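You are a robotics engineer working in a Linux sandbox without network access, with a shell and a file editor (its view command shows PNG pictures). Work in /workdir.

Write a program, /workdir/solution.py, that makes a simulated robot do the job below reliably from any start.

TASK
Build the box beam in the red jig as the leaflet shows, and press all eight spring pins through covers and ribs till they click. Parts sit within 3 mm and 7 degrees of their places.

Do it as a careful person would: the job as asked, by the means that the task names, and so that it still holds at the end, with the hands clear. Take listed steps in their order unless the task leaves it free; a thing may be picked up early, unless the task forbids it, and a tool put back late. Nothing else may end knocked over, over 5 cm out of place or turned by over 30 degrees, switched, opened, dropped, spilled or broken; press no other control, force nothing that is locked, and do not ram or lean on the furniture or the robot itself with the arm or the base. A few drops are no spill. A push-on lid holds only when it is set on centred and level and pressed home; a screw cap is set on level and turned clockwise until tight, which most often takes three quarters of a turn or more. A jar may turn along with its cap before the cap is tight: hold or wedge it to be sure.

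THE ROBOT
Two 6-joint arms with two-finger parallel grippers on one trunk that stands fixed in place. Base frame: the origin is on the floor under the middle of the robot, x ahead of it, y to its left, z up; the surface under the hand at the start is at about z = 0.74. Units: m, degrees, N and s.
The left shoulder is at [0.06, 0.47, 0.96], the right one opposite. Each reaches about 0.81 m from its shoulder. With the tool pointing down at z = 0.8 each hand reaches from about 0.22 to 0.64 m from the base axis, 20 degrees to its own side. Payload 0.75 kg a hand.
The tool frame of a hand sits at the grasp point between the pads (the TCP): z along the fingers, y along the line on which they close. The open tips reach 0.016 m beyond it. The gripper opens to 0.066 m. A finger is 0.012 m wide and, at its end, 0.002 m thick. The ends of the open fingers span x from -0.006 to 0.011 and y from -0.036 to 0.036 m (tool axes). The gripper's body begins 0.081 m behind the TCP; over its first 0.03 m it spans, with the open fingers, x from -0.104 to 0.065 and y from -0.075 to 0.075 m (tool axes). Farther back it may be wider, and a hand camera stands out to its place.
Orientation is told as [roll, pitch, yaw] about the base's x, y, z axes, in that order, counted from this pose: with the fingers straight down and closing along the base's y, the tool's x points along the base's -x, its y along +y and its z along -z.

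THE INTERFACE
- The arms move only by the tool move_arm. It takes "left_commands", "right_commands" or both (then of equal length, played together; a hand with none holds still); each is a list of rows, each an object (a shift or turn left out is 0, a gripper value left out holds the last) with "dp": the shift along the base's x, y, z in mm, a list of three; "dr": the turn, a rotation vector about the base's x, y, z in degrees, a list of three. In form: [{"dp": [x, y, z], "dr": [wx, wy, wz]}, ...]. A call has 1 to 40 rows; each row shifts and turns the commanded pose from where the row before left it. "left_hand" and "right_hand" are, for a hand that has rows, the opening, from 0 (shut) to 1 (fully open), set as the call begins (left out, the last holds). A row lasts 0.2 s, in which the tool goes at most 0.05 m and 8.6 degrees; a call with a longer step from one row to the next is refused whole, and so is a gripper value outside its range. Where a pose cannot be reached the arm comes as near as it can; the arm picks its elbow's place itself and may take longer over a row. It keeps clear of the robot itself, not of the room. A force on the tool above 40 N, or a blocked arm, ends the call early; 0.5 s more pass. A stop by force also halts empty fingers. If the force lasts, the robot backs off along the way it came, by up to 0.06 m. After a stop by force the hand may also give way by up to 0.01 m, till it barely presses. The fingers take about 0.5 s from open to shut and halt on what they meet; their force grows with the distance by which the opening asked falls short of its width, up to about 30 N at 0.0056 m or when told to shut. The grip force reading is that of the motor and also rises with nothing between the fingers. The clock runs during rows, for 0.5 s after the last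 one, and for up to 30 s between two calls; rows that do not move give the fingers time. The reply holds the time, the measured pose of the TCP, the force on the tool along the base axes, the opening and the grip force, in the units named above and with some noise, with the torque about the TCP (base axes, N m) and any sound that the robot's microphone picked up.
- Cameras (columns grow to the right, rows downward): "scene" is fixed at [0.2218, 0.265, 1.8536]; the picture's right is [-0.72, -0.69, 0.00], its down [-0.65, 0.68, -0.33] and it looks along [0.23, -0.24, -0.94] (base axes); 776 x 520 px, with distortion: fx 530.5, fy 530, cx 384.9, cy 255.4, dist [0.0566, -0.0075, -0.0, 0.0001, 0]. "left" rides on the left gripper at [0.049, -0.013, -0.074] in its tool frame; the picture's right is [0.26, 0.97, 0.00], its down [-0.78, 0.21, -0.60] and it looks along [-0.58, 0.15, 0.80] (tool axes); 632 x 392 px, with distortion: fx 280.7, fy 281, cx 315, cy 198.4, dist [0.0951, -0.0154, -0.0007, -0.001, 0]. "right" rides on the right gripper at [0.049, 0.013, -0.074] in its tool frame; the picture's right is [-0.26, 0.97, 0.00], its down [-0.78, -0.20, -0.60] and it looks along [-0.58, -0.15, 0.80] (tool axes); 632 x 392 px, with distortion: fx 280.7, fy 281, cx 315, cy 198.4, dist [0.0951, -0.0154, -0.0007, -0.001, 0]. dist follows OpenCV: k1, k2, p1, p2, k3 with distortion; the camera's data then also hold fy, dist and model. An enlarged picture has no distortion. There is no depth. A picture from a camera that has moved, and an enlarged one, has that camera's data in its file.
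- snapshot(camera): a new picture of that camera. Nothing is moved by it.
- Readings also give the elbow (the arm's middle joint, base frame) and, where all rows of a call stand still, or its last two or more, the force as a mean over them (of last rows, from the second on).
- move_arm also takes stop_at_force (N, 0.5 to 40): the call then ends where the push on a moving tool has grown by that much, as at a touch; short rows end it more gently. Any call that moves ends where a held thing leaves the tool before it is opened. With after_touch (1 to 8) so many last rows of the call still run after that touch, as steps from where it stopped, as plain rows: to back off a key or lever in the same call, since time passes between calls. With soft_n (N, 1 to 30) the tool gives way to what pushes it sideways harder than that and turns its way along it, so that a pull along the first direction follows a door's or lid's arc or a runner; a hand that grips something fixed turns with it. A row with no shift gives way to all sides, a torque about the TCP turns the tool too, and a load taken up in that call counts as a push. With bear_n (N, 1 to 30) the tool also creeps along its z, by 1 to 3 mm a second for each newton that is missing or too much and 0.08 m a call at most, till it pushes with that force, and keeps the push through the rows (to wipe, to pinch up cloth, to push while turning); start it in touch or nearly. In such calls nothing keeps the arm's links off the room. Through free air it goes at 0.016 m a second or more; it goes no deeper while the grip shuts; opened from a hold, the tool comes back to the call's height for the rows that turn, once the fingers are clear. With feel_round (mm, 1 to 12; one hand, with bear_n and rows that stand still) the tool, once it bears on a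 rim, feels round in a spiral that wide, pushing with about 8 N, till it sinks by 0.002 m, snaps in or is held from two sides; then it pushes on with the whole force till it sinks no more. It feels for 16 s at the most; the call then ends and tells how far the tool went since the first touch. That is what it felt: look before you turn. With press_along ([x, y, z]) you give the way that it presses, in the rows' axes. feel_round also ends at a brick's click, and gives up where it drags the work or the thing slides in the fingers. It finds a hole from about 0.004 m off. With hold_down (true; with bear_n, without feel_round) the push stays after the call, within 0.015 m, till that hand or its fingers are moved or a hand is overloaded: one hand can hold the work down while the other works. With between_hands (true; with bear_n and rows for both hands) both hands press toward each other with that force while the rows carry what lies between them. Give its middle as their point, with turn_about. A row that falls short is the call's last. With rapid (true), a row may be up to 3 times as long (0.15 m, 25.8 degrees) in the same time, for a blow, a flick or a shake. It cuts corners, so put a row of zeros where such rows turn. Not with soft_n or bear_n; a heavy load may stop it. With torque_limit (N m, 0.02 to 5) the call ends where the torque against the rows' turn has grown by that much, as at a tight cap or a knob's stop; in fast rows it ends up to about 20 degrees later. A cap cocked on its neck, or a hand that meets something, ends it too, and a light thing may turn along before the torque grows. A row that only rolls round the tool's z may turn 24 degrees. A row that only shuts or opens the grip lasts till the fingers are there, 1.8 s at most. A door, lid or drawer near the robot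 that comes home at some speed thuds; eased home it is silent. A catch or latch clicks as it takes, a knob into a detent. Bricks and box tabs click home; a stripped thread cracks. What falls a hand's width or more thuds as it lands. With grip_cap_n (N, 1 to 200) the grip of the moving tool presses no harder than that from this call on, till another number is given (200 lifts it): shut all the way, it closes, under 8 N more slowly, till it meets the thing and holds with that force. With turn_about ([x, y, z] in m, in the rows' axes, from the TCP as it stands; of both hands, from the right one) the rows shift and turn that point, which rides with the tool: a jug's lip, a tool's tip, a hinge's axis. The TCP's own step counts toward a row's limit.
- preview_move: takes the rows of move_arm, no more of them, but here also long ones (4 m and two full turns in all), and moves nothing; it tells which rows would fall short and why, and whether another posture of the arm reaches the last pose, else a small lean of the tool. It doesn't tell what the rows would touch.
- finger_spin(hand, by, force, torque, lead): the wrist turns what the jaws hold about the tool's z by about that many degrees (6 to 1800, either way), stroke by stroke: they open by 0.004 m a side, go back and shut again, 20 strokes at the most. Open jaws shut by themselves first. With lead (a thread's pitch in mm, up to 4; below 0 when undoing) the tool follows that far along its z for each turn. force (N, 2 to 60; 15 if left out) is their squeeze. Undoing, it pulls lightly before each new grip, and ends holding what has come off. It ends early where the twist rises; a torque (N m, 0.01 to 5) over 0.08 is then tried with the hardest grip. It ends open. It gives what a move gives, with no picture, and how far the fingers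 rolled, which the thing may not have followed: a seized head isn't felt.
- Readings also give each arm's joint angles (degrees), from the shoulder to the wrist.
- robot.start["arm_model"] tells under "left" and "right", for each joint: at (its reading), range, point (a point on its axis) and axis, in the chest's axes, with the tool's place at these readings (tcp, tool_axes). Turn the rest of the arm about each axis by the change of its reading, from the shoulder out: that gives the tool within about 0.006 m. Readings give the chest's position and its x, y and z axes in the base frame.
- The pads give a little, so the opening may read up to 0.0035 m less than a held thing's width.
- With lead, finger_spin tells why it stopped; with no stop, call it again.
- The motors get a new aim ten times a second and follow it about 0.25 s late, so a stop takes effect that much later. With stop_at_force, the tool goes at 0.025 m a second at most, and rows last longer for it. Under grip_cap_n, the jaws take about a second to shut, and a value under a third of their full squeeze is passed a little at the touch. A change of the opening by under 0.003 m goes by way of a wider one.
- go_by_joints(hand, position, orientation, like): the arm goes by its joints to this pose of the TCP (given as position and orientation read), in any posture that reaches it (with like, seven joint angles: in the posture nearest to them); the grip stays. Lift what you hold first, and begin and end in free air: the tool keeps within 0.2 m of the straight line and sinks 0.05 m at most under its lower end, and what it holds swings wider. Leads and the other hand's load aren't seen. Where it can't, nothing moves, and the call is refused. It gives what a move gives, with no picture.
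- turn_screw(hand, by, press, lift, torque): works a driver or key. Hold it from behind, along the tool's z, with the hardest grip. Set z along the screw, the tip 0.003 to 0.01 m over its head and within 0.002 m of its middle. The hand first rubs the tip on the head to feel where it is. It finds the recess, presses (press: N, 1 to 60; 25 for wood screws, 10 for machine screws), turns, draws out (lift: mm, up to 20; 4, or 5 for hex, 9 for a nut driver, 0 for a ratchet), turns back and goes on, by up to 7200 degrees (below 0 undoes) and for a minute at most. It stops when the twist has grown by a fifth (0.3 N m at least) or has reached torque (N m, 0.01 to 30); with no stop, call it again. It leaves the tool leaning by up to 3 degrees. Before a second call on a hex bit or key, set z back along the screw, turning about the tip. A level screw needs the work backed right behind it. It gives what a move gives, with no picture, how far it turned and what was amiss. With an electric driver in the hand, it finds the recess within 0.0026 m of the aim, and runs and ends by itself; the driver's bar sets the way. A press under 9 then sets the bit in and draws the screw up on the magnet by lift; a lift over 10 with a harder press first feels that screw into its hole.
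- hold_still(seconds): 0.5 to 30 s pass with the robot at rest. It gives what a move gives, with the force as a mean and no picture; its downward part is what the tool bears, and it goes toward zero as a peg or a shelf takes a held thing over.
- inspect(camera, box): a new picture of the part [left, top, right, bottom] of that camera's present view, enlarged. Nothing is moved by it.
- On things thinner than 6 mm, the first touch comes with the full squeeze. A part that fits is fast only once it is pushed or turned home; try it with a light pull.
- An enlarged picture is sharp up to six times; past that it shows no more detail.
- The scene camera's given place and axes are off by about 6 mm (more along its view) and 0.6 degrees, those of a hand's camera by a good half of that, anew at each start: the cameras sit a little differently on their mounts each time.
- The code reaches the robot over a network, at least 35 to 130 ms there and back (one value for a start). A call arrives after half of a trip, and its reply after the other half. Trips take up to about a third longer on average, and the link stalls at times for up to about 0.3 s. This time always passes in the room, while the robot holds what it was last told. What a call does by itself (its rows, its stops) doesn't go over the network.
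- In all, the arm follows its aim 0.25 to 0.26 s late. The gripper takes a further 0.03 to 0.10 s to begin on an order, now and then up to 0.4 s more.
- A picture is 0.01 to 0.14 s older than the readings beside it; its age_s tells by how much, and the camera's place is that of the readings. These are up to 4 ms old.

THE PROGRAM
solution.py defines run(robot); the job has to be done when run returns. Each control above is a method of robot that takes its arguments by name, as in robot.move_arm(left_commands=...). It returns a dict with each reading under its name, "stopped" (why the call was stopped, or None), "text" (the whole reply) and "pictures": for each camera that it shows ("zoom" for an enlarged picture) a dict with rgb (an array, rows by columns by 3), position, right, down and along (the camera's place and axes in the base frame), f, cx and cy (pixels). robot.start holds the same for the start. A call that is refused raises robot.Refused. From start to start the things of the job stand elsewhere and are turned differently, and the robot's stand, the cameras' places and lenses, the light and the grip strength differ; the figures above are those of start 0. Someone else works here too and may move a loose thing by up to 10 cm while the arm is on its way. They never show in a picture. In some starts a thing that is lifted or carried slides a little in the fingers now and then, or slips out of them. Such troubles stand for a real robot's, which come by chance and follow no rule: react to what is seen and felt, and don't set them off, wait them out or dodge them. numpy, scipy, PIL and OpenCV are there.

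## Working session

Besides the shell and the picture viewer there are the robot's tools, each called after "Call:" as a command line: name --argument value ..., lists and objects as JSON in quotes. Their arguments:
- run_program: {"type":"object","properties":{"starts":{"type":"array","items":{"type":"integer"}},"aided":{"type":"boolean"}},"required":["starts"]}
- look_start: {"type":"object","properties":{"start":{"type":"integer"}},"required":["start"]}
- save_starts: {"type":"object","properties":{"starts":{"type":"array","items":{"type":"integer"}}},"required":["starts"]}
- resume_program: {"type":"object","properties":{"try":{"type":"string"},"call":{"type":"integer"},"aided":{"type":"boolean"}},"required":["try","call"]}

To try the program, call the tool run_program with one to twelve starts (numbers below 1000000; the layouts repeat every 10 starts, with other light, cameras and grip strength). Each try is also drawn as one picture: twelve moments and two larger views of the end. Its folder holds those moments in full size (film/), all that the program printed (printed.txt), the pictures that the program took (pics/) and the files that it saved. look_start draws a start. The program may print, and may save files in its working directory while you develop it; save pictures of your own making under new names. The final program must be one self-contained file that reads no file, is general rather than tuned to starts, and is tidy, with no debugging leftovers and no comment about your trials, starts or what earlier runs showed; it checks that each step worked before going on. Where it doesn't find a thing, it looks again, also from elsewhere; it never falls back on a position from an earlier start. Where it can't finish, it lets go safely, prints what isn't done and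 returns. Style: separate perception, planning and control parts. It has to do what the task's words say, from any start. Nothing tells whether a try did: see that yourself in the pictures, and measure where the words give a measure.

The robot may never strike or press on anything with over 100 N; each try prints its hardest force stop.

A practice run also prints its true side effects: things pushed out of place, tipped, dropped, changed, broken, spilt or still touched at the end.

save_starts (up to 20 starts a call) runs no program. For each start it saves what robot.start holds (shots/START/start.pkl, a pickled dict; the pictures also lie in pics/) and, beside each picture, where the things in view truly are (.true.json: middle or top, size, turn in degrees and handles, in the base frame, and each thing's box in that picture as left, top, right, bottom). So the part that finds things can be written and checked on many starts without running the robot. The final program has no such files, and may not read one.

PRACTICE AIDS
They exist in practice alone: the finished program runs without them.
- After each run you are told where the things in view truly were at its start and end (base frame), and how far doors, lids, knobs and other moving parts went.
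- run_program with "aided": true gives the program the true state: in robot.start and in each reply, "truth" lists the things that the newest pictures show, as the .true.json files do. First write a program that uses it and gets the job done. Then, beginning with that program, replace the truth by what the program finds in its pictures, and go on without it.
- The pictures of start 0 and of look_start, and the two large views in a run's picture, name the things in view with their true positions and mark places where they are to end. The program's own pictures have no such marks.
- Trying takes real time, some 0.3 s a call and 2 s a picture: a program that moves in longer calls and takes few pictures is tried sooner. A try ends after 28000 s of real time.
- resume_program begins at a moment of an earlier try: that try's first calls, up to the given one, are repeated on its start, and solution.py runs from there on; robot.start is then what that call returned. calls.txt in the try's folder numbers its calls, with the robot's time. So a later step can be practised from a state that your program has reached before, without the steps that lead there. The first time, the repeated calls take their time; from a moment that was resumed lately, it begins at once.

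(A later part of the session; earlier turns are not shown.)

```bash
cd /workdir && cat src/h_skills.py
```

```text
# ======================================================================================
# CONTROL: handling the parts
# ======================================================================================

FINGERTIPS = np.array([2.5, 0, 16])
CHANNEL_STAGES = (13, 4), (10, 4), (0, 11.5)  # heights to aim at on the way down, each with what it may be missed by
WEB_STAGES = (36, 3.5), (27, 4), (21, 4), (17, 4), (8, 3.5), (0, 10.5)
PIN_LEAD = 1.0  # a held pin looks this much farther from its hand's camera than it is
PIN_PROBES = [np.zeros(3)] + [radius * about_z(first + angle)[:, 0] for radius, first in ((2.2, 0), (3.8, 30))
                              for angle in (0, 180, 60, 240, 120, 300)]


class Hands:
    """Picks parts up, passes them on, sets them down and builds them in. A step that fails raises a Setback."""

    def __init__(self, bench):
        self.bench = bench

    def visit(self, thing, side, approach, opening):
        """Brings a hand near a part that lies about, for a close look. Gives the arm and how far the part was off."""
        bench, arm, before = self.bench, self.bench.summon(side), thing.at
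        lookout = stand_off(arm.model, shifted(thing.at @ approach, 10 * Z), arm.carried(opening), bench.room())
        arm.travel(lookout, bench.room(), opening)
        view = arm.look()
        for stand in bench.of(PIN_STAND):
            if Room([(stand.kind.shape, stand.at)]).clearance(thing.kind.shape, thing.at, 25) < 25:
                bench.recognise(view, stand)
        if not bench.recognise(view, thing):
            bench.refute(thing)
            raise Setback(f"the {thing.kind.name} is not where it was")
        thing.sighted = True
        return arm, gap(before, thing.at)

    def reach_down(self, arm, tool, opening, thing, width=0):
        """Lowers the fingers beside a part of some width. If the table would stop one, they close in on the way."""
        landing = (hand_on_table(opening, arm.side, tool)[1] - tool)[2, 3]
        complaint = f"the fingers don't get down beside the {thing.kind.name}"
        arm.glide(shifted(tool, HOVER * Z), shifted(tool, (landing + 11) * Z), opening=opening)
        arm.lower(tool, FINGERTIPS, (landing + 4, landing * (landing > 3)), 3 + landing * (landing <= 3), complaint)
        if landing > 3:
            arm.grip(min(width + 7, opening))
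            arm.lower(tool, FINGERTIPS, (1,), landing + 3, complaint)

    def pick_up(self, thing, move):
        """Takes a part. Leaves it if a close look shows that the planned grasp won't do."""
        arm, surprise = self.visit(thing, move.side, move.approach, move.opening)
        room = self.bench.room(thing)
        if np.linalg.norm(surprise[3:]) > 30 or not move.still_fits(arm.model, thing.kind, thing.at, room):
            return
        tool, thing.haunts = thing.at @ move.approach, [thing.at]
        self.reach_down(arm, tool, move.opening, thing, move.grasp.width)
        self.close_on(arm, thing, move.grasp, move.twist.any() or not move.grasp.fine)
        arm.glide(shifted(arm.tool, HOVER * Z))
        self.check_hold(arm, arm.look())

    def push(self, thing, push):
        """Slides a part over the table with the shut fingers."""
        known, (arm, surprise) = thing.sighted, self.visit(thing, push.side, push.approach, 40)
        if np.linalg.norm(surprise) > (6 if known else 1):
            return
        tool, thing.pushes = thing.at @ push.approach, thing.pushes + 1
        self.reach_down(arm, tool, 0, thing)
        arm.glide(shifted(tool, push.way), free=False)
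        arm.step_to(shifted(tool, push.way), FINGERTIPS, 0, free=False)
        arm.glide(shifted(arm.tool, HOVER * Z - 4 * unit(push.way)), free=False)
        before, thing.at, thing.state, thing.sighted = thing.at, push.outcome, "loose", False
        self.bench.survey()
        thing.failures = thing.failures + 1 if thing.kind.resemble(before, thing.at) else 0

    def close_on(self, arm, thing, grasp, any_hold=False):
        """Shuts the fingers on a part, which turns and shifts it to lie square between them.

        They shut gently at first on a pin, which a hard pinch in the wrong place would shoot away.
        Any hold may be kept on a part that is hard to get at: it serves to bring the part to a better place.
        """
        opening, in_hand = arm.opening, inverse(arm.tool) @ thing.at
        for force in (5, 9) * (thing.kind is PIN):
            if arm.width > grasp.width + 3:
                arm.grip(0, force)
        sound = thing.kind is not PIN or grasp.width - 1.7 < arm.width < grasp.width + 3
        if sound:
            arm.grip(0)
        width = arm.width
        if not (sound and grasp.matches(width)):
            if any_hold and arm.holds_something():
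                arm.hold(thing, in_hand, Grasp(grasp.tool, grasp.point, width, fine=False))
            else:
                arm.grip(opening)
            raise Setback(f"the fingers shut to {width:.0f} mm on the {thing.kind.name}")
        closing, pinched = in_hand[:3, :3] @ grasp.tool[:3, 1], carry(in_hand, grasp.point)
        square = turn(unit(np.cross(closing, Y)) * angle_between(closing, Y))
        arm.hold(thing, pose(pinched * [1, 0, 1], square) @ shifted(in_hand, -pinched), grasp)

    def check_hold(self, arm, view):
        """Sees how the part sits in the fingers now; tells how far it has slid or swung."""
        thing = arm.load
        spreads = [thing.slip_doubt(arm.tool, *slip) for slip in ((0.6, 0.8, 0.6), (3, 6, 2), (8, 25, 4))]
        screens = [(other.kind.shape, other.at) for other in self.bench.of(None, "set")]
        expected = arm.tool @ thing.in_hand
        fit = likeliest_fit([view], thing.kind, expected, spreads, screens)
        if not (fit.shows(thing.kind, expected) and arm.holds_something()):
            raise Setback(f"the {thing.kind.name} is not seen in the fingers")
        slide = gap(expected, fit.at)
        thing.at, thing.in_hand = fit.at, inverse(arm.tool) @ fit.at
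        return max(np.linalg.norm(slide[:3]), np.linalg.norm(slide[3:]))

    def let_go(self, arm, state):
        """Opens the fingers as far as there is room, and lifts the hand off the part."""
        thing, room = arm.load, self.bench.room()
        thing.at, thing.state, arm.load = arm.tool @ thing.in_hand, state, None
        openings = [min(thing.grasp.width + spare, FULL_OPENING) for spare in SPARES + (4,)]
        tools = [shifted(arm.tool, rise * Z) for rise in (0, 10, 24)]
        roomy = [opening for opening in openings
                 if all(room.clearance(hand_shape(opening, arm.side), tool, 2) > 1.5 for tool in tools)]
        arm.grip((roomy + openings[-1:])[0])
        self.withdraw(arm)

    def withdraw(self, arm):
        above = raised(arm.model, shifted(arm.tool, HOVER * Z), np.zeros((1, 3)), 0)
        arm.glide(above, stand_off(arm.model, above, arm.carried(), self.bench.room(), 25))

    def set_down(self, arm, destination):
        """Puts the held part on the table. Keeps it if it turns out to have slipped far."""
        thing = arm.load
        arm.travel(shifted(destination @ inverse(thing.in_hand), HOVER * Z), self.bench.room())
        if self.check_hold(arm, arm.look()) > 5:
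            return
        tool, point = destination @ inverse(thing.in_hand), thing.kind.middle(thing.in_hand)
        arm.glide(shifted(tool, 22 * Z), shifted(tool, 9 * Z))
        arm.step_to(tool, point, 3)
        arm.step_to(tool, point, -1, free=False)
        self.let_go(arm, "loose")
        thing.at = shifted(destination, (thing.kind.middle(thing.at) - thing.kind.middle(destination)) * [1, 1, 0])
        thing.failures = 0

    def discard(self, arm):
        """Lowers a part onto free table, however it sits in the fingers, and lets it go."""
        tool = dropping_tool(arm.model, self.bench.room(), self.bench.table_edge)
        arm.travel(shifted(tool, 75 * Z), self.bench.room())
        for height in range(66, 0, -7):
            arm.step_to(tool, FINGERTIPS, height, free=False)
            if arm.height(tool, FINGERTIPS) > height + 3.5:
                break
        self.let_go(arm, "lost")

    def back_off(self, arm):
        """After a setback: lifts the hand clear, and sees whether it still holds its part. A stuck part is let go."""
        if arm.load and not arm.holds_something():
            thing, arm.load = arm.load, None
            thing.at, thing.state = arm.tool @ thing.in_hand, "lost"
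            thing.haunts.append(thing.at)
        try:
            arm.glide(raised(arm.model, arm.tool, np.zeros((1, 3)), arm.tool[2, 3] + 45), free=False)
        except Setback:
            if not (arm.load and "force" in str(arm.reply["stopped"])):
                raise
            self.let_go(arm, "lost")
        if arm.load:
            try:
                self.check_hold(arm, arm.look())
            except Setback:
                self.discard(arm)

    def hand_over(self, giver, move):
        """Holds the part out; the other hand looks at it, comes along its fingers and takes it."""
        bench, thing, taker = self.bench, giver.load, self.bench.other(giver)
        giver.travel(move.destination @ inverse(thing.in_hand), bench.room())
        self.check_hold(giver, giver.look())
        tool, opening = thing.at @ move.taker.approach, min(thing.grasp.width + 16, FULL_OPENING)
        taker.travel(shifted(tool, -90 * tool[:3, 2]), bench.room_for(taker), move.taker.opening)
        try:
            taker.glide(shifted(tool, -45 * tool[:3, 2]))
            screens = [(fingers_shape(giver.width), giver.tool)]
            fit = fit_shape([taker.look()], thing.kind.shape, thing.at, doubt(3, 1), screens)
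            if fit.support < 0.35:
                raise Setback(f"the {taker.side} hand doesn't see the {thing.kind.name} that is held out")
            thing.at, tool = fit.at, fit.at @ move.taker.approach
            taker.glide(shifted(tool, -25 * tool[:3, 2]), tool)
            taker.nudge(taker.miss(tool, 16 * Z))
            self.close_on(taker, thing, move.taker.grasp)
            giver.load = None
            giver.grip(opening)
        finally:
            idle = taker if giver.load else giver
            idle.glide(shifted(idle.tool, -90 * idle.tool[:3, 2]))
            bench.park(idle)
        self.check_hold(taker, taker.look())

    def look_across(self, holder, destination):
        """The other hand looks at a part that is held over its place, from a side that the holder's camera lacks.

        Gives the pose to aim at, which makes up for what the holder's camera has got wrong.
        """
        bench, thing, other = self.bench, holder.load, self.bench.other(holder)
        tool = best_view(other.model, thing.kind.middle(thing.at), (240, 300, 380), bench.room_for(other),
                         lambda sight: 5 * (1 - abs(sight @ holder.tool[:3, 1])))
        if tool is None:
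            return destination
        other.travel(tool, bench.room_for(other), FULL_OPENING)
        holder.take(other.reply)
        thing.at = holder.tool @ thing.in_hand
        view = bench.true_up(other.look(), destination)
        close = other.look(view.box_round(thing.kind.shape, thing.at, 3))
        close.camera = view.camera
        bench.park(other)
        slip = thing.slip_doubt(holder.tool, 4, 8, 1.0)
        spread = slip + doubt(0.6, 0.3) + doubt_along(thing.at[:3, 3] - close.camera[:3, 3], 3)
        fit = fit_shape([close], thing.kind.shape, thing.at, spread, [(fingers_shape(holder.width), holder.tool)])
        if not fit.shows(thing.kind):
            return destination
        return destination @ inverse(nudged(thing.at, slip @ np.linalg.solve(spread, gap(thing.at, fit.at)))) @ thing.at

    def aim_at(self, arm, aim, leeway=4.0):
        """Looks at the held part and at the beam; gives a pose in the beam as this arm has to aim at it."""
        view = arm.look()
        if self.check_hold(arm, view) > leeway:
            raise Setback(f"the {arm.load.kind.name} has slid in the fingers")
        return self.bench.seen_place(view, aim)

    def build_in(self, arm, goal, destination):
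        """Puts the held part in its place. Keeps it if it turns out to have slipped far."""
        bench, thing = self.bench, arm.load
        above, thing.haunts[1:] = shifted(destination @ inverse(thing.in_hand), (goal.rise + 10) * Z), [destination]
        arm.travel(stand_off(arm.model, above, arm.carried(), bench.room(), 25), bench.room())
        view = arm.look()
        if self.check_hold(arm, view) > 5:
            return
        place, aim, arm.sounds = bench.seen_place(view, destination), destination, []
        if thing.kind is BAFFLE or thing.kind is not CHANNEL and thing.failures % 2:
            aim = self.look_across(arm, destination)
        elif thing.kind is PIN:
            aim = shifted(destination, PIN_LEAD * unit((destination - view.camera)[:3, 3] * [1, 1, 0]))
        insert = {COVER: self.slip_in, PIN: self.plug_in}.get(thing.kind, self.lower_in)
        insert(arm, goal, place @ inverse(destination) @ aim, aim)
        self.let_go(arm, "perched")
        self.check_set(arm, thing, destination, by_sight=thing.kind is not PIN)

    def lower_in(self, arm, goal, place, aim):
        """Lowers a channel, rib or baffle between its guides, which take it the last bit of the way.

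        Ears are kept to the near side of their notches, since an arm that bears on something slides outward.
        """
        thing = arm.load
        near = -1.8 * aim[:3, 0] * (aim[:3, 0] @ arm.model.outward(arm.tool))
        within, stages = (3.0, CHANNEL_STAGES) if thing.kind is CHANNEL else (1.0, WEB_STAGES)
        arm.line_up(place @ inverse(thing.in_hand), thing.in_hand[:3, 3], goal.rise + 3, within)
        tool, foot = self.aim_at(arm, aim) @ inverse(thing.in_hand), thing.in_hand[:3, 3]
        for height, leeway in stages:
            if arm.height(tool, foot) > height + 1:
                arm.step_to(shifted(tool, near * (height > 15)), foot, height, free=False)
            for force in (5, 8, 11):
                if arm.height(tool, foot) > height + leeway:
                    arm.press(force)
                    self.aim_at(arm, aim)
                    tool = shifted(tool, -arm.miss(tool, foot) * [1, 1, 0])
            if arm.height(tool, foot) > height + leeway:
                raise Setback(f"the {thing.kind.name} is held up, {arm.height(tool, foot):.0f} mm short")

    def slip_in(self, arm, goal, place, aim):
        """A cover has no lead-in. It goes in askew and leans on the farther baffle, then on the far wall.

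        That way the shoulder keeps turning one way, and the sagging arm is pushed into the corner, not out of it.
        """
        thing, away = arm.load, aim[:3, 3] - arm.linkage.shoulder
        far_end, far_side = (unit(axis * [1, 1, 0]) * np.sign(axis @ away) for axis in aim[:3, :2].T)

        def askew(along, across, pitch, roll):
            step = np.r_[along * far_end + across * far_side, np.cross(Z, pitch * far_end + roll * far_side)]
            return nudged(place, step) @ inverse(thing.in_hand)

        arm.line_up(askew(-3, -3, 5, 0), thing.in_hand[:3, 3], goal.rise + 12, 1.5)
        place, foot = self.aim_at(arm, aim), thing.in_hand[:3, 3]
        arm.lower(askew(-3, -3, 5, 0), foot, (34, 29), 2.5, "the cover doesn't get past the first baffle")
        arm.lower(askew(0.8, -3, 5, 0), foot, (25, 19), 2.5, "the cover doesn't get past the second baffle")
        arm.glide(shifted(askew(0, -3, 0, 6), 13 * Z), free=False)
        place, foot = self.aim_at(arm, aim), thing.in_hand[:3, 3]
        arm.lower(askew(0, -3, 0, 6), foot, (9.5, 6), 1.8, "the cover doesn't get past the far wall")
        arm.lower(askew(0, 3.5, 0, 6), foot, (4.5, 2.5), 3.5, "the cover doesn't get down on the ribs")

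    def plug_in(self, arm, goal, place, aim):
        """Probes for the hole with the pin's tip, then presses the pin in. A pin that stays out isn't let go."""
        thing = arm.load
        for offset in PIN_PROBES[:7 + 6 * (thing.failures > 1)]:
            arm.line_up(shifted(place, offset) @ inverse(thing.in_hand), thing.in_hand[:3, 3], goal.rise + 4, 0.8)
            place = self.aim_at(arm, aim)
            probe, tip = shifted(place, offset) @ inverse(thing.in_hand), thing.in_hand[:3, 3]
            arm.step_to(probe, tip, goal.rise + 1)
            arm.step_to(probe, tip, goal.rise - 3, free=False)
            arm.press(4)
            arm.press(8)
            if arm.height(probe, tip) < goal.rise - 3:
                break
        else:
            raise Setback("the pin doesn't find its hole")
        with contextlib.suppress(Setback):
            self.press_in(arm, probe, tip, (11, 14, 17))
        if not ("snap" in arm.sounds or self.may_have_locked(arm, place)):
            raise Setback("the pin doesn't go in")

    def may_have_locked(self, arm, place):
        """Whether the held pin may be so deep in its hole that lifting it would pull the beam apart."""
        try:
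            self.check_hold(arm, arm.look())
        except Setback:
            return True
        return sunk(arm.load.at, place)

    def press_in(self, arm, home, point, forces):
        """Bears down on a pin ever harder, till it snaps or a point of the tool has passed its home place."""
        begin = arm.miss(home, point)
        try:
            for force in forces:
                if "snap" in arm.sounds or arm.height(home, point) < -2:
                    break
                if np.linalg.norm((arm.miss(home, point) - begin)[:2]) > 2 + force / 5:
                    raise Setback("the pin slides aside")
                arm.press(force)
        finally:
            arm.press(0)

    def press_home(self, thing, destination):
        """Pinches the plunger of a pin that stands in its hole, draws it upright, and bears down on its collar."""
        bench = self.bench
        move = pressing_move([arm.model for arm in bench.arms], destination, bench.room(thing))
        if move is None:
            raise Setback("no hand gets at the standing pin")
        arm, standing = bench.summon(move.side), thing.at[2, 3] - destination[2, 3]
        above = shifted(destination @ move.approach, (standing + 10) * Z)
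        arm.travel(stand_off(arm.model, above, arm.carried(move.opening), bench.room(), 25), bench.room(), move.opening)
        home = bench.seen_place(arm.look(), destination) @ move.approach
        point = carry(inverse(move.approach), move.grasp.point)
        lean = (carry(thing.at, PIN_COLLAR * Z) - carry(destination, PIN_COLLAR * Z)) * [1, 1, 0]
        over, arm.sounds = shifted(home, lean), []
        arm.line_up(over, point, standing + 10, 1.2)
        arm.lower(over, point, (standing + 5, standing + 1.5), 3, "the fingers don't get down beside the plunger")
        arm.grip(0)
        try:
            if not arm.holds_something():
                thing.state = "lost"
                raise Setback("the fingers miss the plunger")
            if np.linalg.norm(lean) > 2:
                arm.step_to(home, point, standing + 1, free=False)
            self.press_in(arm, home, point, (8, 11, 14, 17, 20, 24))
        finally:
            arm.grip(move.opening)
        self.withdraw(arm)
        self.check_set(arm, thing, destination)

    def check_set(self, arm, thing, destination, by_sight=True):
        """Looks from two sides, or three if in doubt, whether a part that was let go sits in its place.

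        A pin that has snapped is home. A silent one that only looks home is pressed once more before it counts.
        """
        bench, kind = self.bench, thing.kind
        if kind is PIN and "snap" in arm.sounds:
            thing.at, thing.state = destination, "set"
            return
        views, spreads = [bench.true_up(arm.look(), destination)], [doubt(0.6, 0.8), doubt(3, 5), doubt(8, 15)]
        for _ in range(2):
            view = bench.look_at(kind.middle(destination), 45, views)
            views += [bench.true_up(view, destination)] if view else []
            fit = likeliest_fit(views, kind, destination, spreads, bench.shapes(thing))
            if fit.shows(kind) and kind.agree(fit.at, destination):
                break
        if not fit.shows(kind) or bench.occupied(thing, fit.at):
            thing.state = "lost"
            raise Setback(f"the {kind.name} is not seen in its place")
        if not (by_sight and kind.agree(fit.at, destination)):
            thing.at = fit.at
            raise Setback(f"the {kind.name} isn't home")
        thing.at, thing.state = fit.at if kind is CHANNEL else destination, "set"
```

```bash
cd /workdir && cat src/i_job.py && cat dev/t_plan.py dev/ck.py dev/brief.sh dev/part.sh
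```

```text
# ======================================================================================
# THE JOB
# ======================================================================================

GOALS = ([Goal(CHANNEL, np.eye(4), 13)]
         + [Goal(RIB, level_pose((x, 0, 2), yaw), 44) for x, yaw in ((33, 0), (95, 180), (-33, 180), (-95, 0))]
         + [Goal(BAFFLE, pose((x, 0, 2)), 44) for x in (128, 0, -128)]
         + [Goal(COVER, pose((x, 0, 40)), 28) for x in (64, -64)]
         + [Goal(PIN, pose((half * x, y, 30.3)), 11.7) for half in (1, -1) for y in (-16.5, 16.5) for x in (94, 34)])
STEPS_PER_GOAL, SETBACKS_PER_GOAL = 70, 14


class Job:
    """Fills the goals in the leaflet's order. Each step is chosen afresh from what is known of the bench."""

    def __init__(self, robot):
        self.bench = Bench(robot)
        self.hands, self.models = Hands(self.bench), [arm.model for arm in self.bench.arms]
        self.at_hand = None

    def open_goals(self):
        return GOALS[len(self.bench.of(None, "set")):]

    def channel(self):
        """The channel's pose in the jig, which leaves it a little play."""
        seat = shifted(self.bench.of(JIG)[0].at, 10 * Z)
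        for placed in self.bench.of(CHANNEL, "set"):
            at = max((placed.at @ twin for twin in CHANNEL.twins), key=lambda at: at[:3, 0] @ seat[:3, 0])
            return nudged(seat, np.clip(gap(seat, at), -CHANNEL_PLAY, CHANNEL_PLAY))
        return seat

    def goals_before(self, thing):
        return list(itertools.takewhile(lambda goal: goal.kind is not thing.kind, self.open_goals()))

    def planner(self, thing):
        earlier = self.goals_before(thing)
        return Planner(self.models, self.open_goals()[len(earlier)], earlier, self.channel(),
                       self.bench.obstacles(thing), self.bench.table_edge)

    def must_move(self, thing):
        """Whether a part whose turn hasn't come is in the way, or would be hard to get at once the beam has grown."""
        bench, channel = self.bench, self.channel()
        shape, at = self.open_goals()[0].filled(channel)
        if thing.state == "perched" or Room([(thing.kind.shape, thing.at)]).clearance(shape, at, 2) < 2:
            return True
        built = [(other.kind.shape, other.at) for other in bench.of(None, "fixed", "set")]
        later = Room(built + [goal.filled(channel) for goal in self.goals_before(thing)])
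        if thing.kind is BAFFLE or thing.failures + thing.pushes > 9:
            return False
        cost = taking_cost(self.models, thing.kind, thing.at, later, HARD_TAKING)
        if EASY_TAKING < cost <= HARD_TAKING:
            return taking_cost(self.models, thing.kind, thing.at, bench.room(thing), cost) < cost - 2
        return cost > HARD_TAKING

    def take(self, things):
        """Picks up the easiest of these parts, or pushes it free if that is hard or has failed. Else gives False."""
        moves = [(self.planner(thing).from_table(thing.at, thing.failures), thing) for thing in things]
        moves.sort(key=lambda pair: pair[0].rank() + 2 * pair[1].failures if pair[0] else 99 + pair[1].failures)
        for move, thing in moves:
            self.at_hand = thing
            cost = move.taking_cost if move and thing.failures % 4 < 3 else np.inf
            hard = cost > EASY_TAKING if thing.state == "loose" and thing.pushes < 3 else np.isinf(cost)
            push = hard and freeing_push(self.models, thing.kind, thing.at, self.bench.room(thing),
                                         self.bench.table_edge, thing.failures % 3 + max(thing.pushes - 3, 0))
            if push and push.cost() + 2 < cost:
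                self.hands.push(thing, push)
            elif move:
                self.hands.pick_up(thing, move)
            if push or move:
                return True
        return False

    def deliver(self, arm):
        """Takes a held part to its goal, to the other hand, or to a better place on the table."""
        thing = self.at_hand = arm.load
        planner = self.planner(thing)
        move = planner.from_hand(arm.model, thing.held_grasp())
        if move is None:
            self.hands.discard(arm)
            self.bench.survey()
        elif move.final:
            self.hands.build_in(arm, planner.goal, move.destination)
        elif move.taker:
            self.hands.hand_over(arm, move)
        else:
            self.hands.set_down(arm, move.destination)

    def advance(self):
        """Takes the next step toward the first open goal."""
        bench, goal = self.bench, self.open_goals()[0]
        home = goal.poses(self.channel())[0]
        for arm in bench.arms:
            if arm.load:
                return self.deliver(arm)
        for thing in bench.of(PIN, "perched"):
            if goal.kind is PIN and (sunk(thing.at, home) or stands_in_hole(thing.at, home) and thing.failures % 4 < 3):
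                self.at_hand = thing
                return self.hands.press_home(thing, home)
        for thing in bench.of(None, "perched", "loose"):
            if thing.kind is not goal.kind and self.must_move(thing) and self.take([thing]):
                return
        things = bench.of(goal.kind, "perched") or bench.of(goal.kind, "loose")
        if not things:
            raise Setback(f"no {goal.kind.name} is to be seen")
        if not self.take(things):
            for thing in things:
                bench.refute(thing)
            raise Setback(f"no hand gets at the {goal.kind.name}")

    def recover(self):
        """After a setback: gets the hands clear, and looks over the table again unless a part is still held.

        A part that keeps failing to go in is put aside if another is missing, which may lie in its way.
        """
        if self.at_hand:
            self.at_hand.failures += 1
        for arm in self.bench.arms:
            if not arm.parked:
                self.hands.back_off(arm)
            if arm.load and arm.load.failures % 3 == 2 and self.bench.of(None, "lost"):
                self.hands.discard(arm)
        if not self.bench.of(None, "held"):
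            self.bench.survey()

    def fill(self, goal):
        """Works at a goal; tells whether it got filled."""
        step, setbacks = self.advance, 0
        for _ in range(STEPS_PER_GOAL):
            try:
                step()
                step = self.advance
            except (Setback, ValueError, cv2.error) as setback:
                print(setback)
                step, setbacks = self.recover, setbacks + 1
            if goal not in self.open_goals() or setbacks > SETBACKS_PER_GOAL:
                break
        return goal not in self.open_goals()

    def leave(self):
        """Lays down whatever is held, and takes the hands away."""
        for _ in range(3):
            try:
                for arm in self.bench.arms:
                    if arm.load:
                        self.hands.back_off(arm)
                    if arm.load:
                        self.hands.discard(arm)
                return self.bench.park(*self.bench.arms)
            except Setback as setback:
                print(setback)


def run(robot):
    job = Job(robot)
    try:
        job.bench.take_stock()
        for goal in GOALS:
            if not job.fill(goal):
                break
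    except Setback as setback:
        print(setback)
    job.leave()
    missing = [goal.kind.name for goal in job.open_goals()]
    print("Not done: " + ", ".join(missing) if missing else "The beam is built and all eight pins are home.")
from lean import *
import ck as _ck, vis
vis.fit_shape=_ck._fit; vis.likeliest_fit=_ck._lik
for run,n in (('046_start80',535),('046_start82',185),('046_start85',274),('046_start87',277),('046_start87',567),('046_start85',373)):
    l=[l for l in leans(run) if l['n']==n][0]
    job=ck(run+'/'+sorted((p.split('/')[-1] for p in glob.glob('/workdir/runs/%s/ck_*'%run)),key=lambda p:int(p[3:-4]))[-1])
    job.bench.things=l['things']; th=l['thing']
    fit=job.bench.leaning_fits(l['view'],th,np.r_[l['place'][:2],770],200)[0]; th.settle(fit.at)
    t0=time.time(); m=job.planner(th).from_table(th.at,0)
    print(run,n,'  ',th.state,m and (m.side,round(float(m.cost),1),round(float(m.taking_cost),1),m.grasp.width,m.grasp.point,m.twist,m.opening,m.final,m.taker is not None,tilt(th.at@m.approach)),'%.1f'%(time.time()-t0))
from vis import *
exec(open('/workdir/dev/tail.py').read())
SPY[0]=object()
def ck(path): return U(open('/workdir/runs/'+path,'rb')).load()[0]
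def fits(run):
    f=open('/workdir/runs/%s/fits.pkl'%run,'rb'); out=[]
    while True:
        try: n,who,name,vs,shape,guess,spread,screens,at=U(f).load()
        except EOFError: return out
        views=[]
        for png,fo,mid,cam,scr in vs:
            v=View(dict(f=fo,cx=mid[0],cy=mid[1],rgb=cv2.imdecode(png,1)),cam); v.screens=scr; views.append(v)
        out.append(dict(n=n,who=who,name=name,view=v,views=views,shape=shape,guess=guess,spread=spread,screens=screens,at=at))
#!/bin/bash
# brief.sh [run]: setbacks and results
cd /workdir/runs; d=${1:-$(ls -d [0-9]* | tail -1)}; for x in ${d%%_*}*; do echo "## $x"; awk '/^=== checkpoint/{g=$6} /^!!|^RESULT|^DISCARD|^PUSH|^PRESS HOME|^SEARCH|thud|Error|^  File/{print "g" g, $0}' $x/printed.txt | sed 's/  */ /g; s/\[ /[/g; s/; the commanded.*//; s/(the readings.*//' | cut -c1-170; done
#!/bin/bash
# part.sh run from to : log lines between two call numbers
awk -v a=$2 -v b=$3 '{ if (match($0,/\[[0-9]+\] /) && RSTART<6) n=substr($0,RSTART+1,RLENGTH-3)+0; if (n>=a && n<=b && NF) print }' /workdir/runs/$1/printed.txt | sed 's/  */ /g; s/\[ /[/g; s/-0\.0/0/g; s/ 0\.0/ 0/g' | cut -c1-${4:-170}
```

```bash
cd /workdir && cat src/g_cell.py
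```

```text
# ======================================================================================
# CONTROL: what is known of the table, and how the robot looks for it
# ======================================================================================

SURVEYED = np.array([200, -680]), np.array([900, 680])
SEARCHED = [np.array([x, side * y, TABLE]) for side in (-1, 1)
            for x, y in ((400, 110), (650, 110), (720, 350), (560, 520), (400, 350))]


class Thing:
    """A thing on the bench. It is loose on the table, held, set in the beam, perched on something, fixed, or lost.

    Its haunts are where it is looked for if it slips: where it was taken from, where it was going, where it was lost.
    """

    def __init__(self, kind, at, state="loose"):
        self.kind, self.at, self.state = kind, at, state
        self.in_hand, self.grasp, self.haunts = None, None, []
        self.failures, self.pushes, self.sighted = 0, 0, False

    def lies(self):
        return self.state not in ("held", "lost")

    def settle(self, at):
        """Takes a pose that a hand's camera has found."""
        self.at, self.state, self.sighted = self.kind.tidy(at), "loose" if self.kind.lies_flat(at) else "perched", True

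    def held_grasp(self):
        return Grasp(inverse(self.in_hand), self.grasp.point, self.grasp.width, 0, self.grasp.fine)

    def slip_doubt(self, tool, slide, swing, side):
        """Doubt about a held part, which may slide and swing between the pads, but only a little across them."""
        lever = -(tool @ self.in_hand)[:3, :3] @ self.grasp.point
        return doubt((slide, side / 3 + 0.1, slide), (side, swing, side), tool, lever)


def covered(view, things):
    """The pixels that these things take up."""
    taken = np.zeros(view.seen.shape, bool)
    for thing in filter(Thing.lies, things):
        rim = 1 if thing.state == "loose" else 7
        taken |= cv2.dilate(silhouette(view, thing.kind.shape, thing.at), np.ones((rim, rim))) > 0
    return taken


class Bench:
    """The two arms, the cameras, and the things that they have found."""

    def __init__(self, robot):
        self.robot = robot
        self.arms = [Arm(robot, "left"), Arm(robot, "right")]
        self.things, self.table_edge, self.refuted = [], 290.0, []
        self.scene = View(robot.start["pictures"]["scene"])

    def of(self, kind, *states):
        """The things of a kind, or of any if it is None, that are in one of the states, or in any if none is named."""
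        return [thing for thing in self.things
                if kind in (None, thing.kind) and thing.state in (states or (thing.state,))]

    def shapes(self, *left_out):
        return [(thing.kind.shape, thing.at) for thing in self.things if thing not in left_out and thing.lies()]

    def obstacles(self, *left_out):
        return self.shapes(*left_out) + [(PLATFORM, np.eye(4))]

    def room(self, *left_out):
        return Room(self.obstacles(*left_out))

    def other(self, arm):
        return self.arms[arm is self.arms[0]]

    def room_for(self, arm):
        other = self.other(arm)
        return Room(self.obstacles() + [(shape, other.tool @ at) for shape, at in other.carried()])

    def park(self, *arms):
        for arm in arms:
            arm.park(self.room_for(arm))

    def summon(self, side):
        """The arm of that side, once the other is out of its way."""
        arm = self.arms[side == "right"]
        self.park(self.other(arm))
        return arm

    def look_at(self, target, slope, earlier_views=()):
        """A hand's picture of a place from about that many degrees above the table, from a new side if it can be."""
        sights = [unit(target - view.camera[:3, 3]) for view in earlier_views]

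        def dislike(sight):
            repeats = sum(max(4 - angle_between(sight, earlier) / 10, 0) for earlier in sights)
            return ((90 - angle_between(sight, -Z) - slope) / 20) ** 2 + repeats

        for arm in sorted(self.arms, key=lambda arm: np.linalg.norm(target - arm.linkage.shoulder) + 250 * arm.parked):
            tool = best_view(arm.model, target, (170, 230, 310), self.room(), dislike)
            if tool is not None:
                self.summon(arm.side).travel(tool, self.room(), FULL_OPENING)
                return arm.look()
        return None

    def recognise(self, view, thing):
        """Takes the pose of a thing that lies about from a hand's picture; tells whether it was there."""
        kind, screens = thing.kind, self.shapes(thing)
        if thing.state == "perched":
            fit = likeliest_fit([view], kind, thing.at, [doubt(1, 1.5), doubt(3, 6)], screens)
        else:
            fit = resting_fit(view, kind, thing.at, screens)
        there = fit.shows(kind, thing.at)
        if there:
            thing.at = kind.tidy(fit.at)
        doubtful = not fit.shows(kind) or thing.state == "loose" and buried(kind, fit.at, screens) > 4
        if doubtful and (kind in PLATES or thing.state == "perched"):
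            for fit in self.leaning_fits(view, thing, kind.middle(thing.at), 70)[:1]:
                if fit.merit > 0.48:
                    thing.settle(fit.at)
                    return True
        return there

    def occupied(self, thing, at):
        """Whether another thing of the same kind is known to be there."""
        return any(thing.kind.overlap(at, other.at)
                   for other in self.of(thing.kind) if other is not thing and other.lies())

    def refute(self, thing):
        """Gives a thing up for lost; only a hand's camera may find it in the same place again."""
        thing.state = "lost"
        self.refuted.append((thing.kind, thing.at))

    def seen_place(self, view, place):
        """Where a pose in the beam lies for this picture's arm, going by the jig and by what is built."""
        marks = [thing for thing in self.of(JIG) + self.of(None, "set") if thing.kind is not PIN]
        screens = [(thing.kind.shape, thing.at)
                   for thing in self.of(None, "held", "loose", "perched") + self.of(PIN, "set")]
        beam = joined([(thing.kind.shape, inverse(place) @ thing.at) for thing in marks])
        fit = fit_shape([view], beam, place, doubt(1.5, 0.3), screens)
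        return fit.at if fit.shows(JIG) else place

    def true_up(self, view, place):
        """The view, with its camera moved so that the beam round that place is seen where it is."""
        view.camera = place @ inverse(self.seen_place(view, place)) @ view.camera
        return view

    def scene_views(self, low, high):
        """Enlarged pictures of the scene camera that cover a patch of the table."""
        grid = np.stack(np.meshgrid(*(np.arange(a, b, 20.0) for a, b in zip(low, high)), [TABLE]), -1).reshape(-1, 3)
        pixels = self.scene.project(grid)
        pixels = pixels[self.scene.shows(pixels)]
        distance = np.linalg.norm(np.median(grid, axis=0) - self.scene.camera[:3, 3])
        size = self.scene.size * min(0.8 * self.scene.f / distance, 1.0)
        views = []
        while len(pixels):
            corner = np.clip(pixels[pixels[:, 0].argmin()] - 20, 0, None)
            corner[1] = pixels[pixels[:, 0] < corner[0] + size[0] - 20, 1].min() - 20
            corner = np.clip(corner, 0, self.scene.size - size)
            box = np.r_[corner, corner + size].astype(int).tolist()
            views.append(View(self.robot.inspect(camera="scene", box=box)["pictures"]["zoom"], self.scene.camera))
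            first = np.where(corner > 0, corner + 8, -1)
            last = np.where(corner + size < self.scene.size - 1, corner + size - 8, 1e4)
            pixels = pixels[~((pixels > first) & (pixels < last)).all(1)]
        return views

    def calibrate(self, jig):
        """Each hand looks at the jig and at its own fingers from several sides. Gives the jig's true pose."""
        calibration = Calibration([arm.model for arm in self.arms], jig)
        for arm in self.arms:
            outward = 1 if arm.side == "left" else -1
            for tilt, swing, roll, opening in ((5, 0, 0, 66), (25, -40, -60, 50), (35, 0, -140, 66),
                                               (45, 25, 120, 36), (20, 45, 70, 66), (30, -35, 160, 50)):
                target = calibration.jig()[:3, 3] + 50 * outward * Y
                tool = viewpoint(arm.model, target, 230, tilt, outward * swing, outward * roll)
                arm.travel(tool, self.room(), opening)
                view = arm.look()
                view.camera, view.screens = np.eye(4), []
                fit = fit_shape([view], fingers_shape(arm.width), arm.model.told_fingers, doubt(4.5, 0.35))
                if fit.support > 0.5:
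                    calibration.see_fingers(arm.model, fit)
                view.camera, view.screens = arm.model.camera(arm.q), [(fingers_shape(arm.width), arm.tool)]
                spread = calibration.expected_doubt(arm.model, arm.q)
                fit = fit_shape([view], JIG.shape, calibration.jig(), spread, tries=10)
                if fit.support > 0.5:
                    calibration.see_jig(arm.model, arm.q, inverse(view.camera) @ fit.at, fit.spread)
            self.park(arm)
        return calibration.jig()

    def close_views(self, places):
        """The hands' pictures of some places, each with its place; they are taken only when asked for.

        A place that comes again is seen from another side.
        """
        views = {}
        for place in places:
            earlier = views.setdefault(tuple(place), [])
            view = self.look_at(place, 55 if earlier else 70, earlier)
            if view is not None:
                earlier.append(view)
                yield view, place

    def find_jig(self, top):
        """The jig's rough pose: in this top view or, failing that, in a picture of a hand's camera."""
        close_tops = (from_above(view, place, 300) for view, place in self.close_views(SEARCHED))
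        for view in itertools.chain([top], close_tops):
            for fit in find_resting(view, self.unexplained(view, colour_masks(view), JIG), JIG):
                return fit.at
        raise Setback("the jig is not to be seen")

    def take_stock(self):
        """Finds the jig, calibrates arms and scene camera on it, and finds everything else."""
        self.park(*self.arms)
        views = self.scene_views(*SURVEYED)
        top = top_view(views, *SURVEYED, 0.8)
        self.add_leaflet(top, colour_masks(top))
        rough_jig = self.find_jig(top)
        seen = fit_shape([top], JIG.shape, rough_jig, doubt((8, 8, 12), (0.1, 0.1, 1))).at
        jig = self.calibrate(rough_jig)
        self.scene.camera = shifted(self.scene.camera, (TABLE - seen[2, 3]) * Z)
        self.scene.camera = jig @ inverse(level_pose((*seen[:2, 3], TABLE), yaw_of(seen))) @ self.scene.camera
        for view in views:
            view.camera = self.scene.camera
        self.things = []
        self.first_survey(top_view(views, *SURVEYED, 0.8), jig)
        self.search()

    def add_leaflet(self, top, masks):
        leaflet = find_leaflet(top, masks)
        if leaflet is not None:
            self.things.append(Thing(LEAFLET, leaflet, "fixed"))

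    def unexplained(self, view, masks, kind):
        """The pixels of a kind's colour that no known thing takes up. Things may lie on the jig, pins on anything."""
        others = [thing for thing in self.things
                  if (thing.kind in (LEAFLET, PIN) if kind is PIN else thing.kind is not JIG)]
        return masks[kind.colour] & ~covered(view, others)

    def first_survey(self, top, jig):
        masks = colour_masks(top)
        self.table_edge = find_table_edge(top)
        self.add_leaflet(top, masks)
        self.things.append(Thing(JIG, jig, "fixed"))
        for fit in find_resting(top, self.unexplained(top, masks, PIN_STAND), PIN_STAND)[:1]:
            self.things.append(Thing(PIN_STAND, fit.at, "fixed"))
        for fit in find_resting(top, self.unexplained(top, masks, FULL_RACK), FULL_RACK)[:1]:
            self.things += [Thing(RACK, fit.at, "fixed")] + [Thing(BAFFLE, fit.at @ slot) for slot in RACK_SLOTS]
        for kind in (CHANNEL, RIB, BAFFLE, COVER, PIN):
            self.things += [Thing(kind, np.eye(4), "lost") for _ in range(kind.count - len(self.of(kind)))]
        self.find_lost(top, masks)

    def find_lost(self, view, masks, refuted=()):
        """Gives the lost things the places at which the picture shows things of their kind, but for refuted ones.

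        A thing keeps the pose that a hand's camera has found if the picture agrees with it.
        """
        for kind in (CHANNEL, RIB, BAFFLE, COVER, PIN):
            for rests in (kind.rests[:1], kind.rests[1:]):
                if not (rests and self.of(kind, "lost")):
                    continue
                for fit in find_resting(view, self.unexplained(view, masks, kind), kind, rests, self.shapes()):
                    lost, clear = self.of(kind, "lost"), fit.merit > (0.38 if kind is PIN else 0.52)
                    taken = [at for other, at in refuted if other is kind]
                    taken += [thing.at for thing in self.of(kind) if thing.lies()]
                    if lost and clear and not any(kind.overlap(fit.at, at) for at in taken):
                        thing = min(lost, key=lambda thing: kind.apart(thing.at, fit.at))
                        thing.state, thing.sighted = "loose", thing.sighted and kind.resemble(thing.at, fit.at)
                        thing.at = thing.at if thing.sighted else kind.tidy(fit.at)

    def colour_weights(self, view, thing):
        """How far each pixel of a hand's picture speaks for a small part being there. The fingers say nothing."""
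        kind = thing.kind
        view.seen = cv2.dilate(silhouette(view, *view.screens[0]), np.ones((9, 9))) == 0
        known = covered(view, [other for other in self.things
                               if other is not thing and other.kind in (kind, PIN, RACK, LEAFLET)])
        for jig in self.of(JIG) * (kind is BAFFLE):
            known |= cv2.dilate(silhouette(view, jig_blocks(), jig.at), np.ones((7, 7))) > 0
        return (np.where(shade_mask(view, kind), np.where(known, 0.1, 1), -0.7) * view.seen).astype(np.float32)

    def leaning_fits(self, view, thing, place, reach, hints=()):
        """The best few distinct fits of a thing that needn't lie flat.

        They start from its haunts and other hints, from its last pose, and from where its colour is left over.
        """
        kind, screens = thing.kind, self.shapes(thing)
        others = [other for other in self.of(kind) + self.of(LEAFLET) + self.of(RACK) if other is not thing]
        spreads = [doubt(1, 1.5), doubt(4, 6)]
        fits = [likeliest_fit([view], kind, at, spreads, screens) for at in [*thing.haunts, *hints]]
        if kind in PLATES:
            top = from_above(view, place, reach)
            left_over = colour_masks(top)[kind.colour] & ~covered(top, others)
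            fallen = shifted(thing.at, buried(kind, thing.at, screens) * Z)
            guesses = [thing.at] if kind is CHANNEL else kind.flips(thing.at)
            guesses += [fallen] + colour_guesses(top, left_over, kind)
            fits += [leaning_fit(view, kind, guess, screens) for guess in guesses]
        if kind is not CHANNEL:
            weights = self.colour_weights(view, thing)
            fits += tumbled_fits(view, weights, kind, place, reach, screens)
            for fit in fits:
                fit.merit += max(colour_match(view, weights, kind, fit.at) - 0.4, 0) / 4
        best, fewest = [], 38 if kind is PIN else 60
        for fit in sorted(fits, key=lambda fit: -fit.merit):
            sound = fit.points > fewest and fit.firmness > 0.22 and not self.occupied(thing, fit.at)
            if sound and not any(kind.alike(fit.at, other.at) for other in best):
                best.append(fit)
        return best[:3]

    def find_leaning(self, view, thing, place):
        """A thing in an odd pose is easily mistaken, so a look from another side has to bear the last one out."""
        kind, views, fits = thing.kind, [view], self.leaning_fits(view, thing, place, 200)
        while fits and fits[0].merit > 0.42 and len(views) < 3:
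            middle = kind.middle(fits[0].at)
            views.append(self.look_at(middle, 50, views))
            if views[-1] is None:
                return
            earlier, fits = fits, self.leaning_fits(views[-1], thing, middle, 60, [fit.at for fit in fits])
            pairs = [(one.merit + two.merit, max(one, two, key=lambda fit: fit.merit))
                     for one in earlier for two in fits if two.merit > 0.4 and kind.alike(one.at, two.at)]
            merit, fit = max(pairs, key=lambda pair: pair[0], default=(0, None))
            if merit > 0.93:
                return thing.settle(fit.at)

    def survey(self):
        """Finds the loose things anew, but for the baffles, which stand nearly edge-on to the scene camera."""
        self.park(*self.arms)
        top = top_view(self.scene_views(*SURVEYED), *SURVEYED, 0.8)
        for thing in self.of(None, "loose"):
            if thing.kind is not BAFFLE:
                thing.state = "lost"
        self.find_lost(top, colour_masks(top), self.refuted)
        self.search()

    def search(self):
        """Looks for the lost things with the hands' cameras: where they may have fallen, then all over the table."""
        traces = [thing.kind.middle(at) for thing in self.of(None, "lost") for at in [thing.at] + thing.haunts]
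        traces = [np.r_[trace[:2], TABLE + 30] for trace in traces if trace[2] > TABLE - 10]
        places = itertools.takewhile(lambda _: self.of(None, "lost"), traces + SEARCHED + 2 * traces)
        for view, place in self.close_views(places):
            top = from_above(view, place, 200)
            self.find_lost(top, colour_masks(top))
            for thing in self.of(None, "lost"):
                self.find_leaning(view, thing, place)
```

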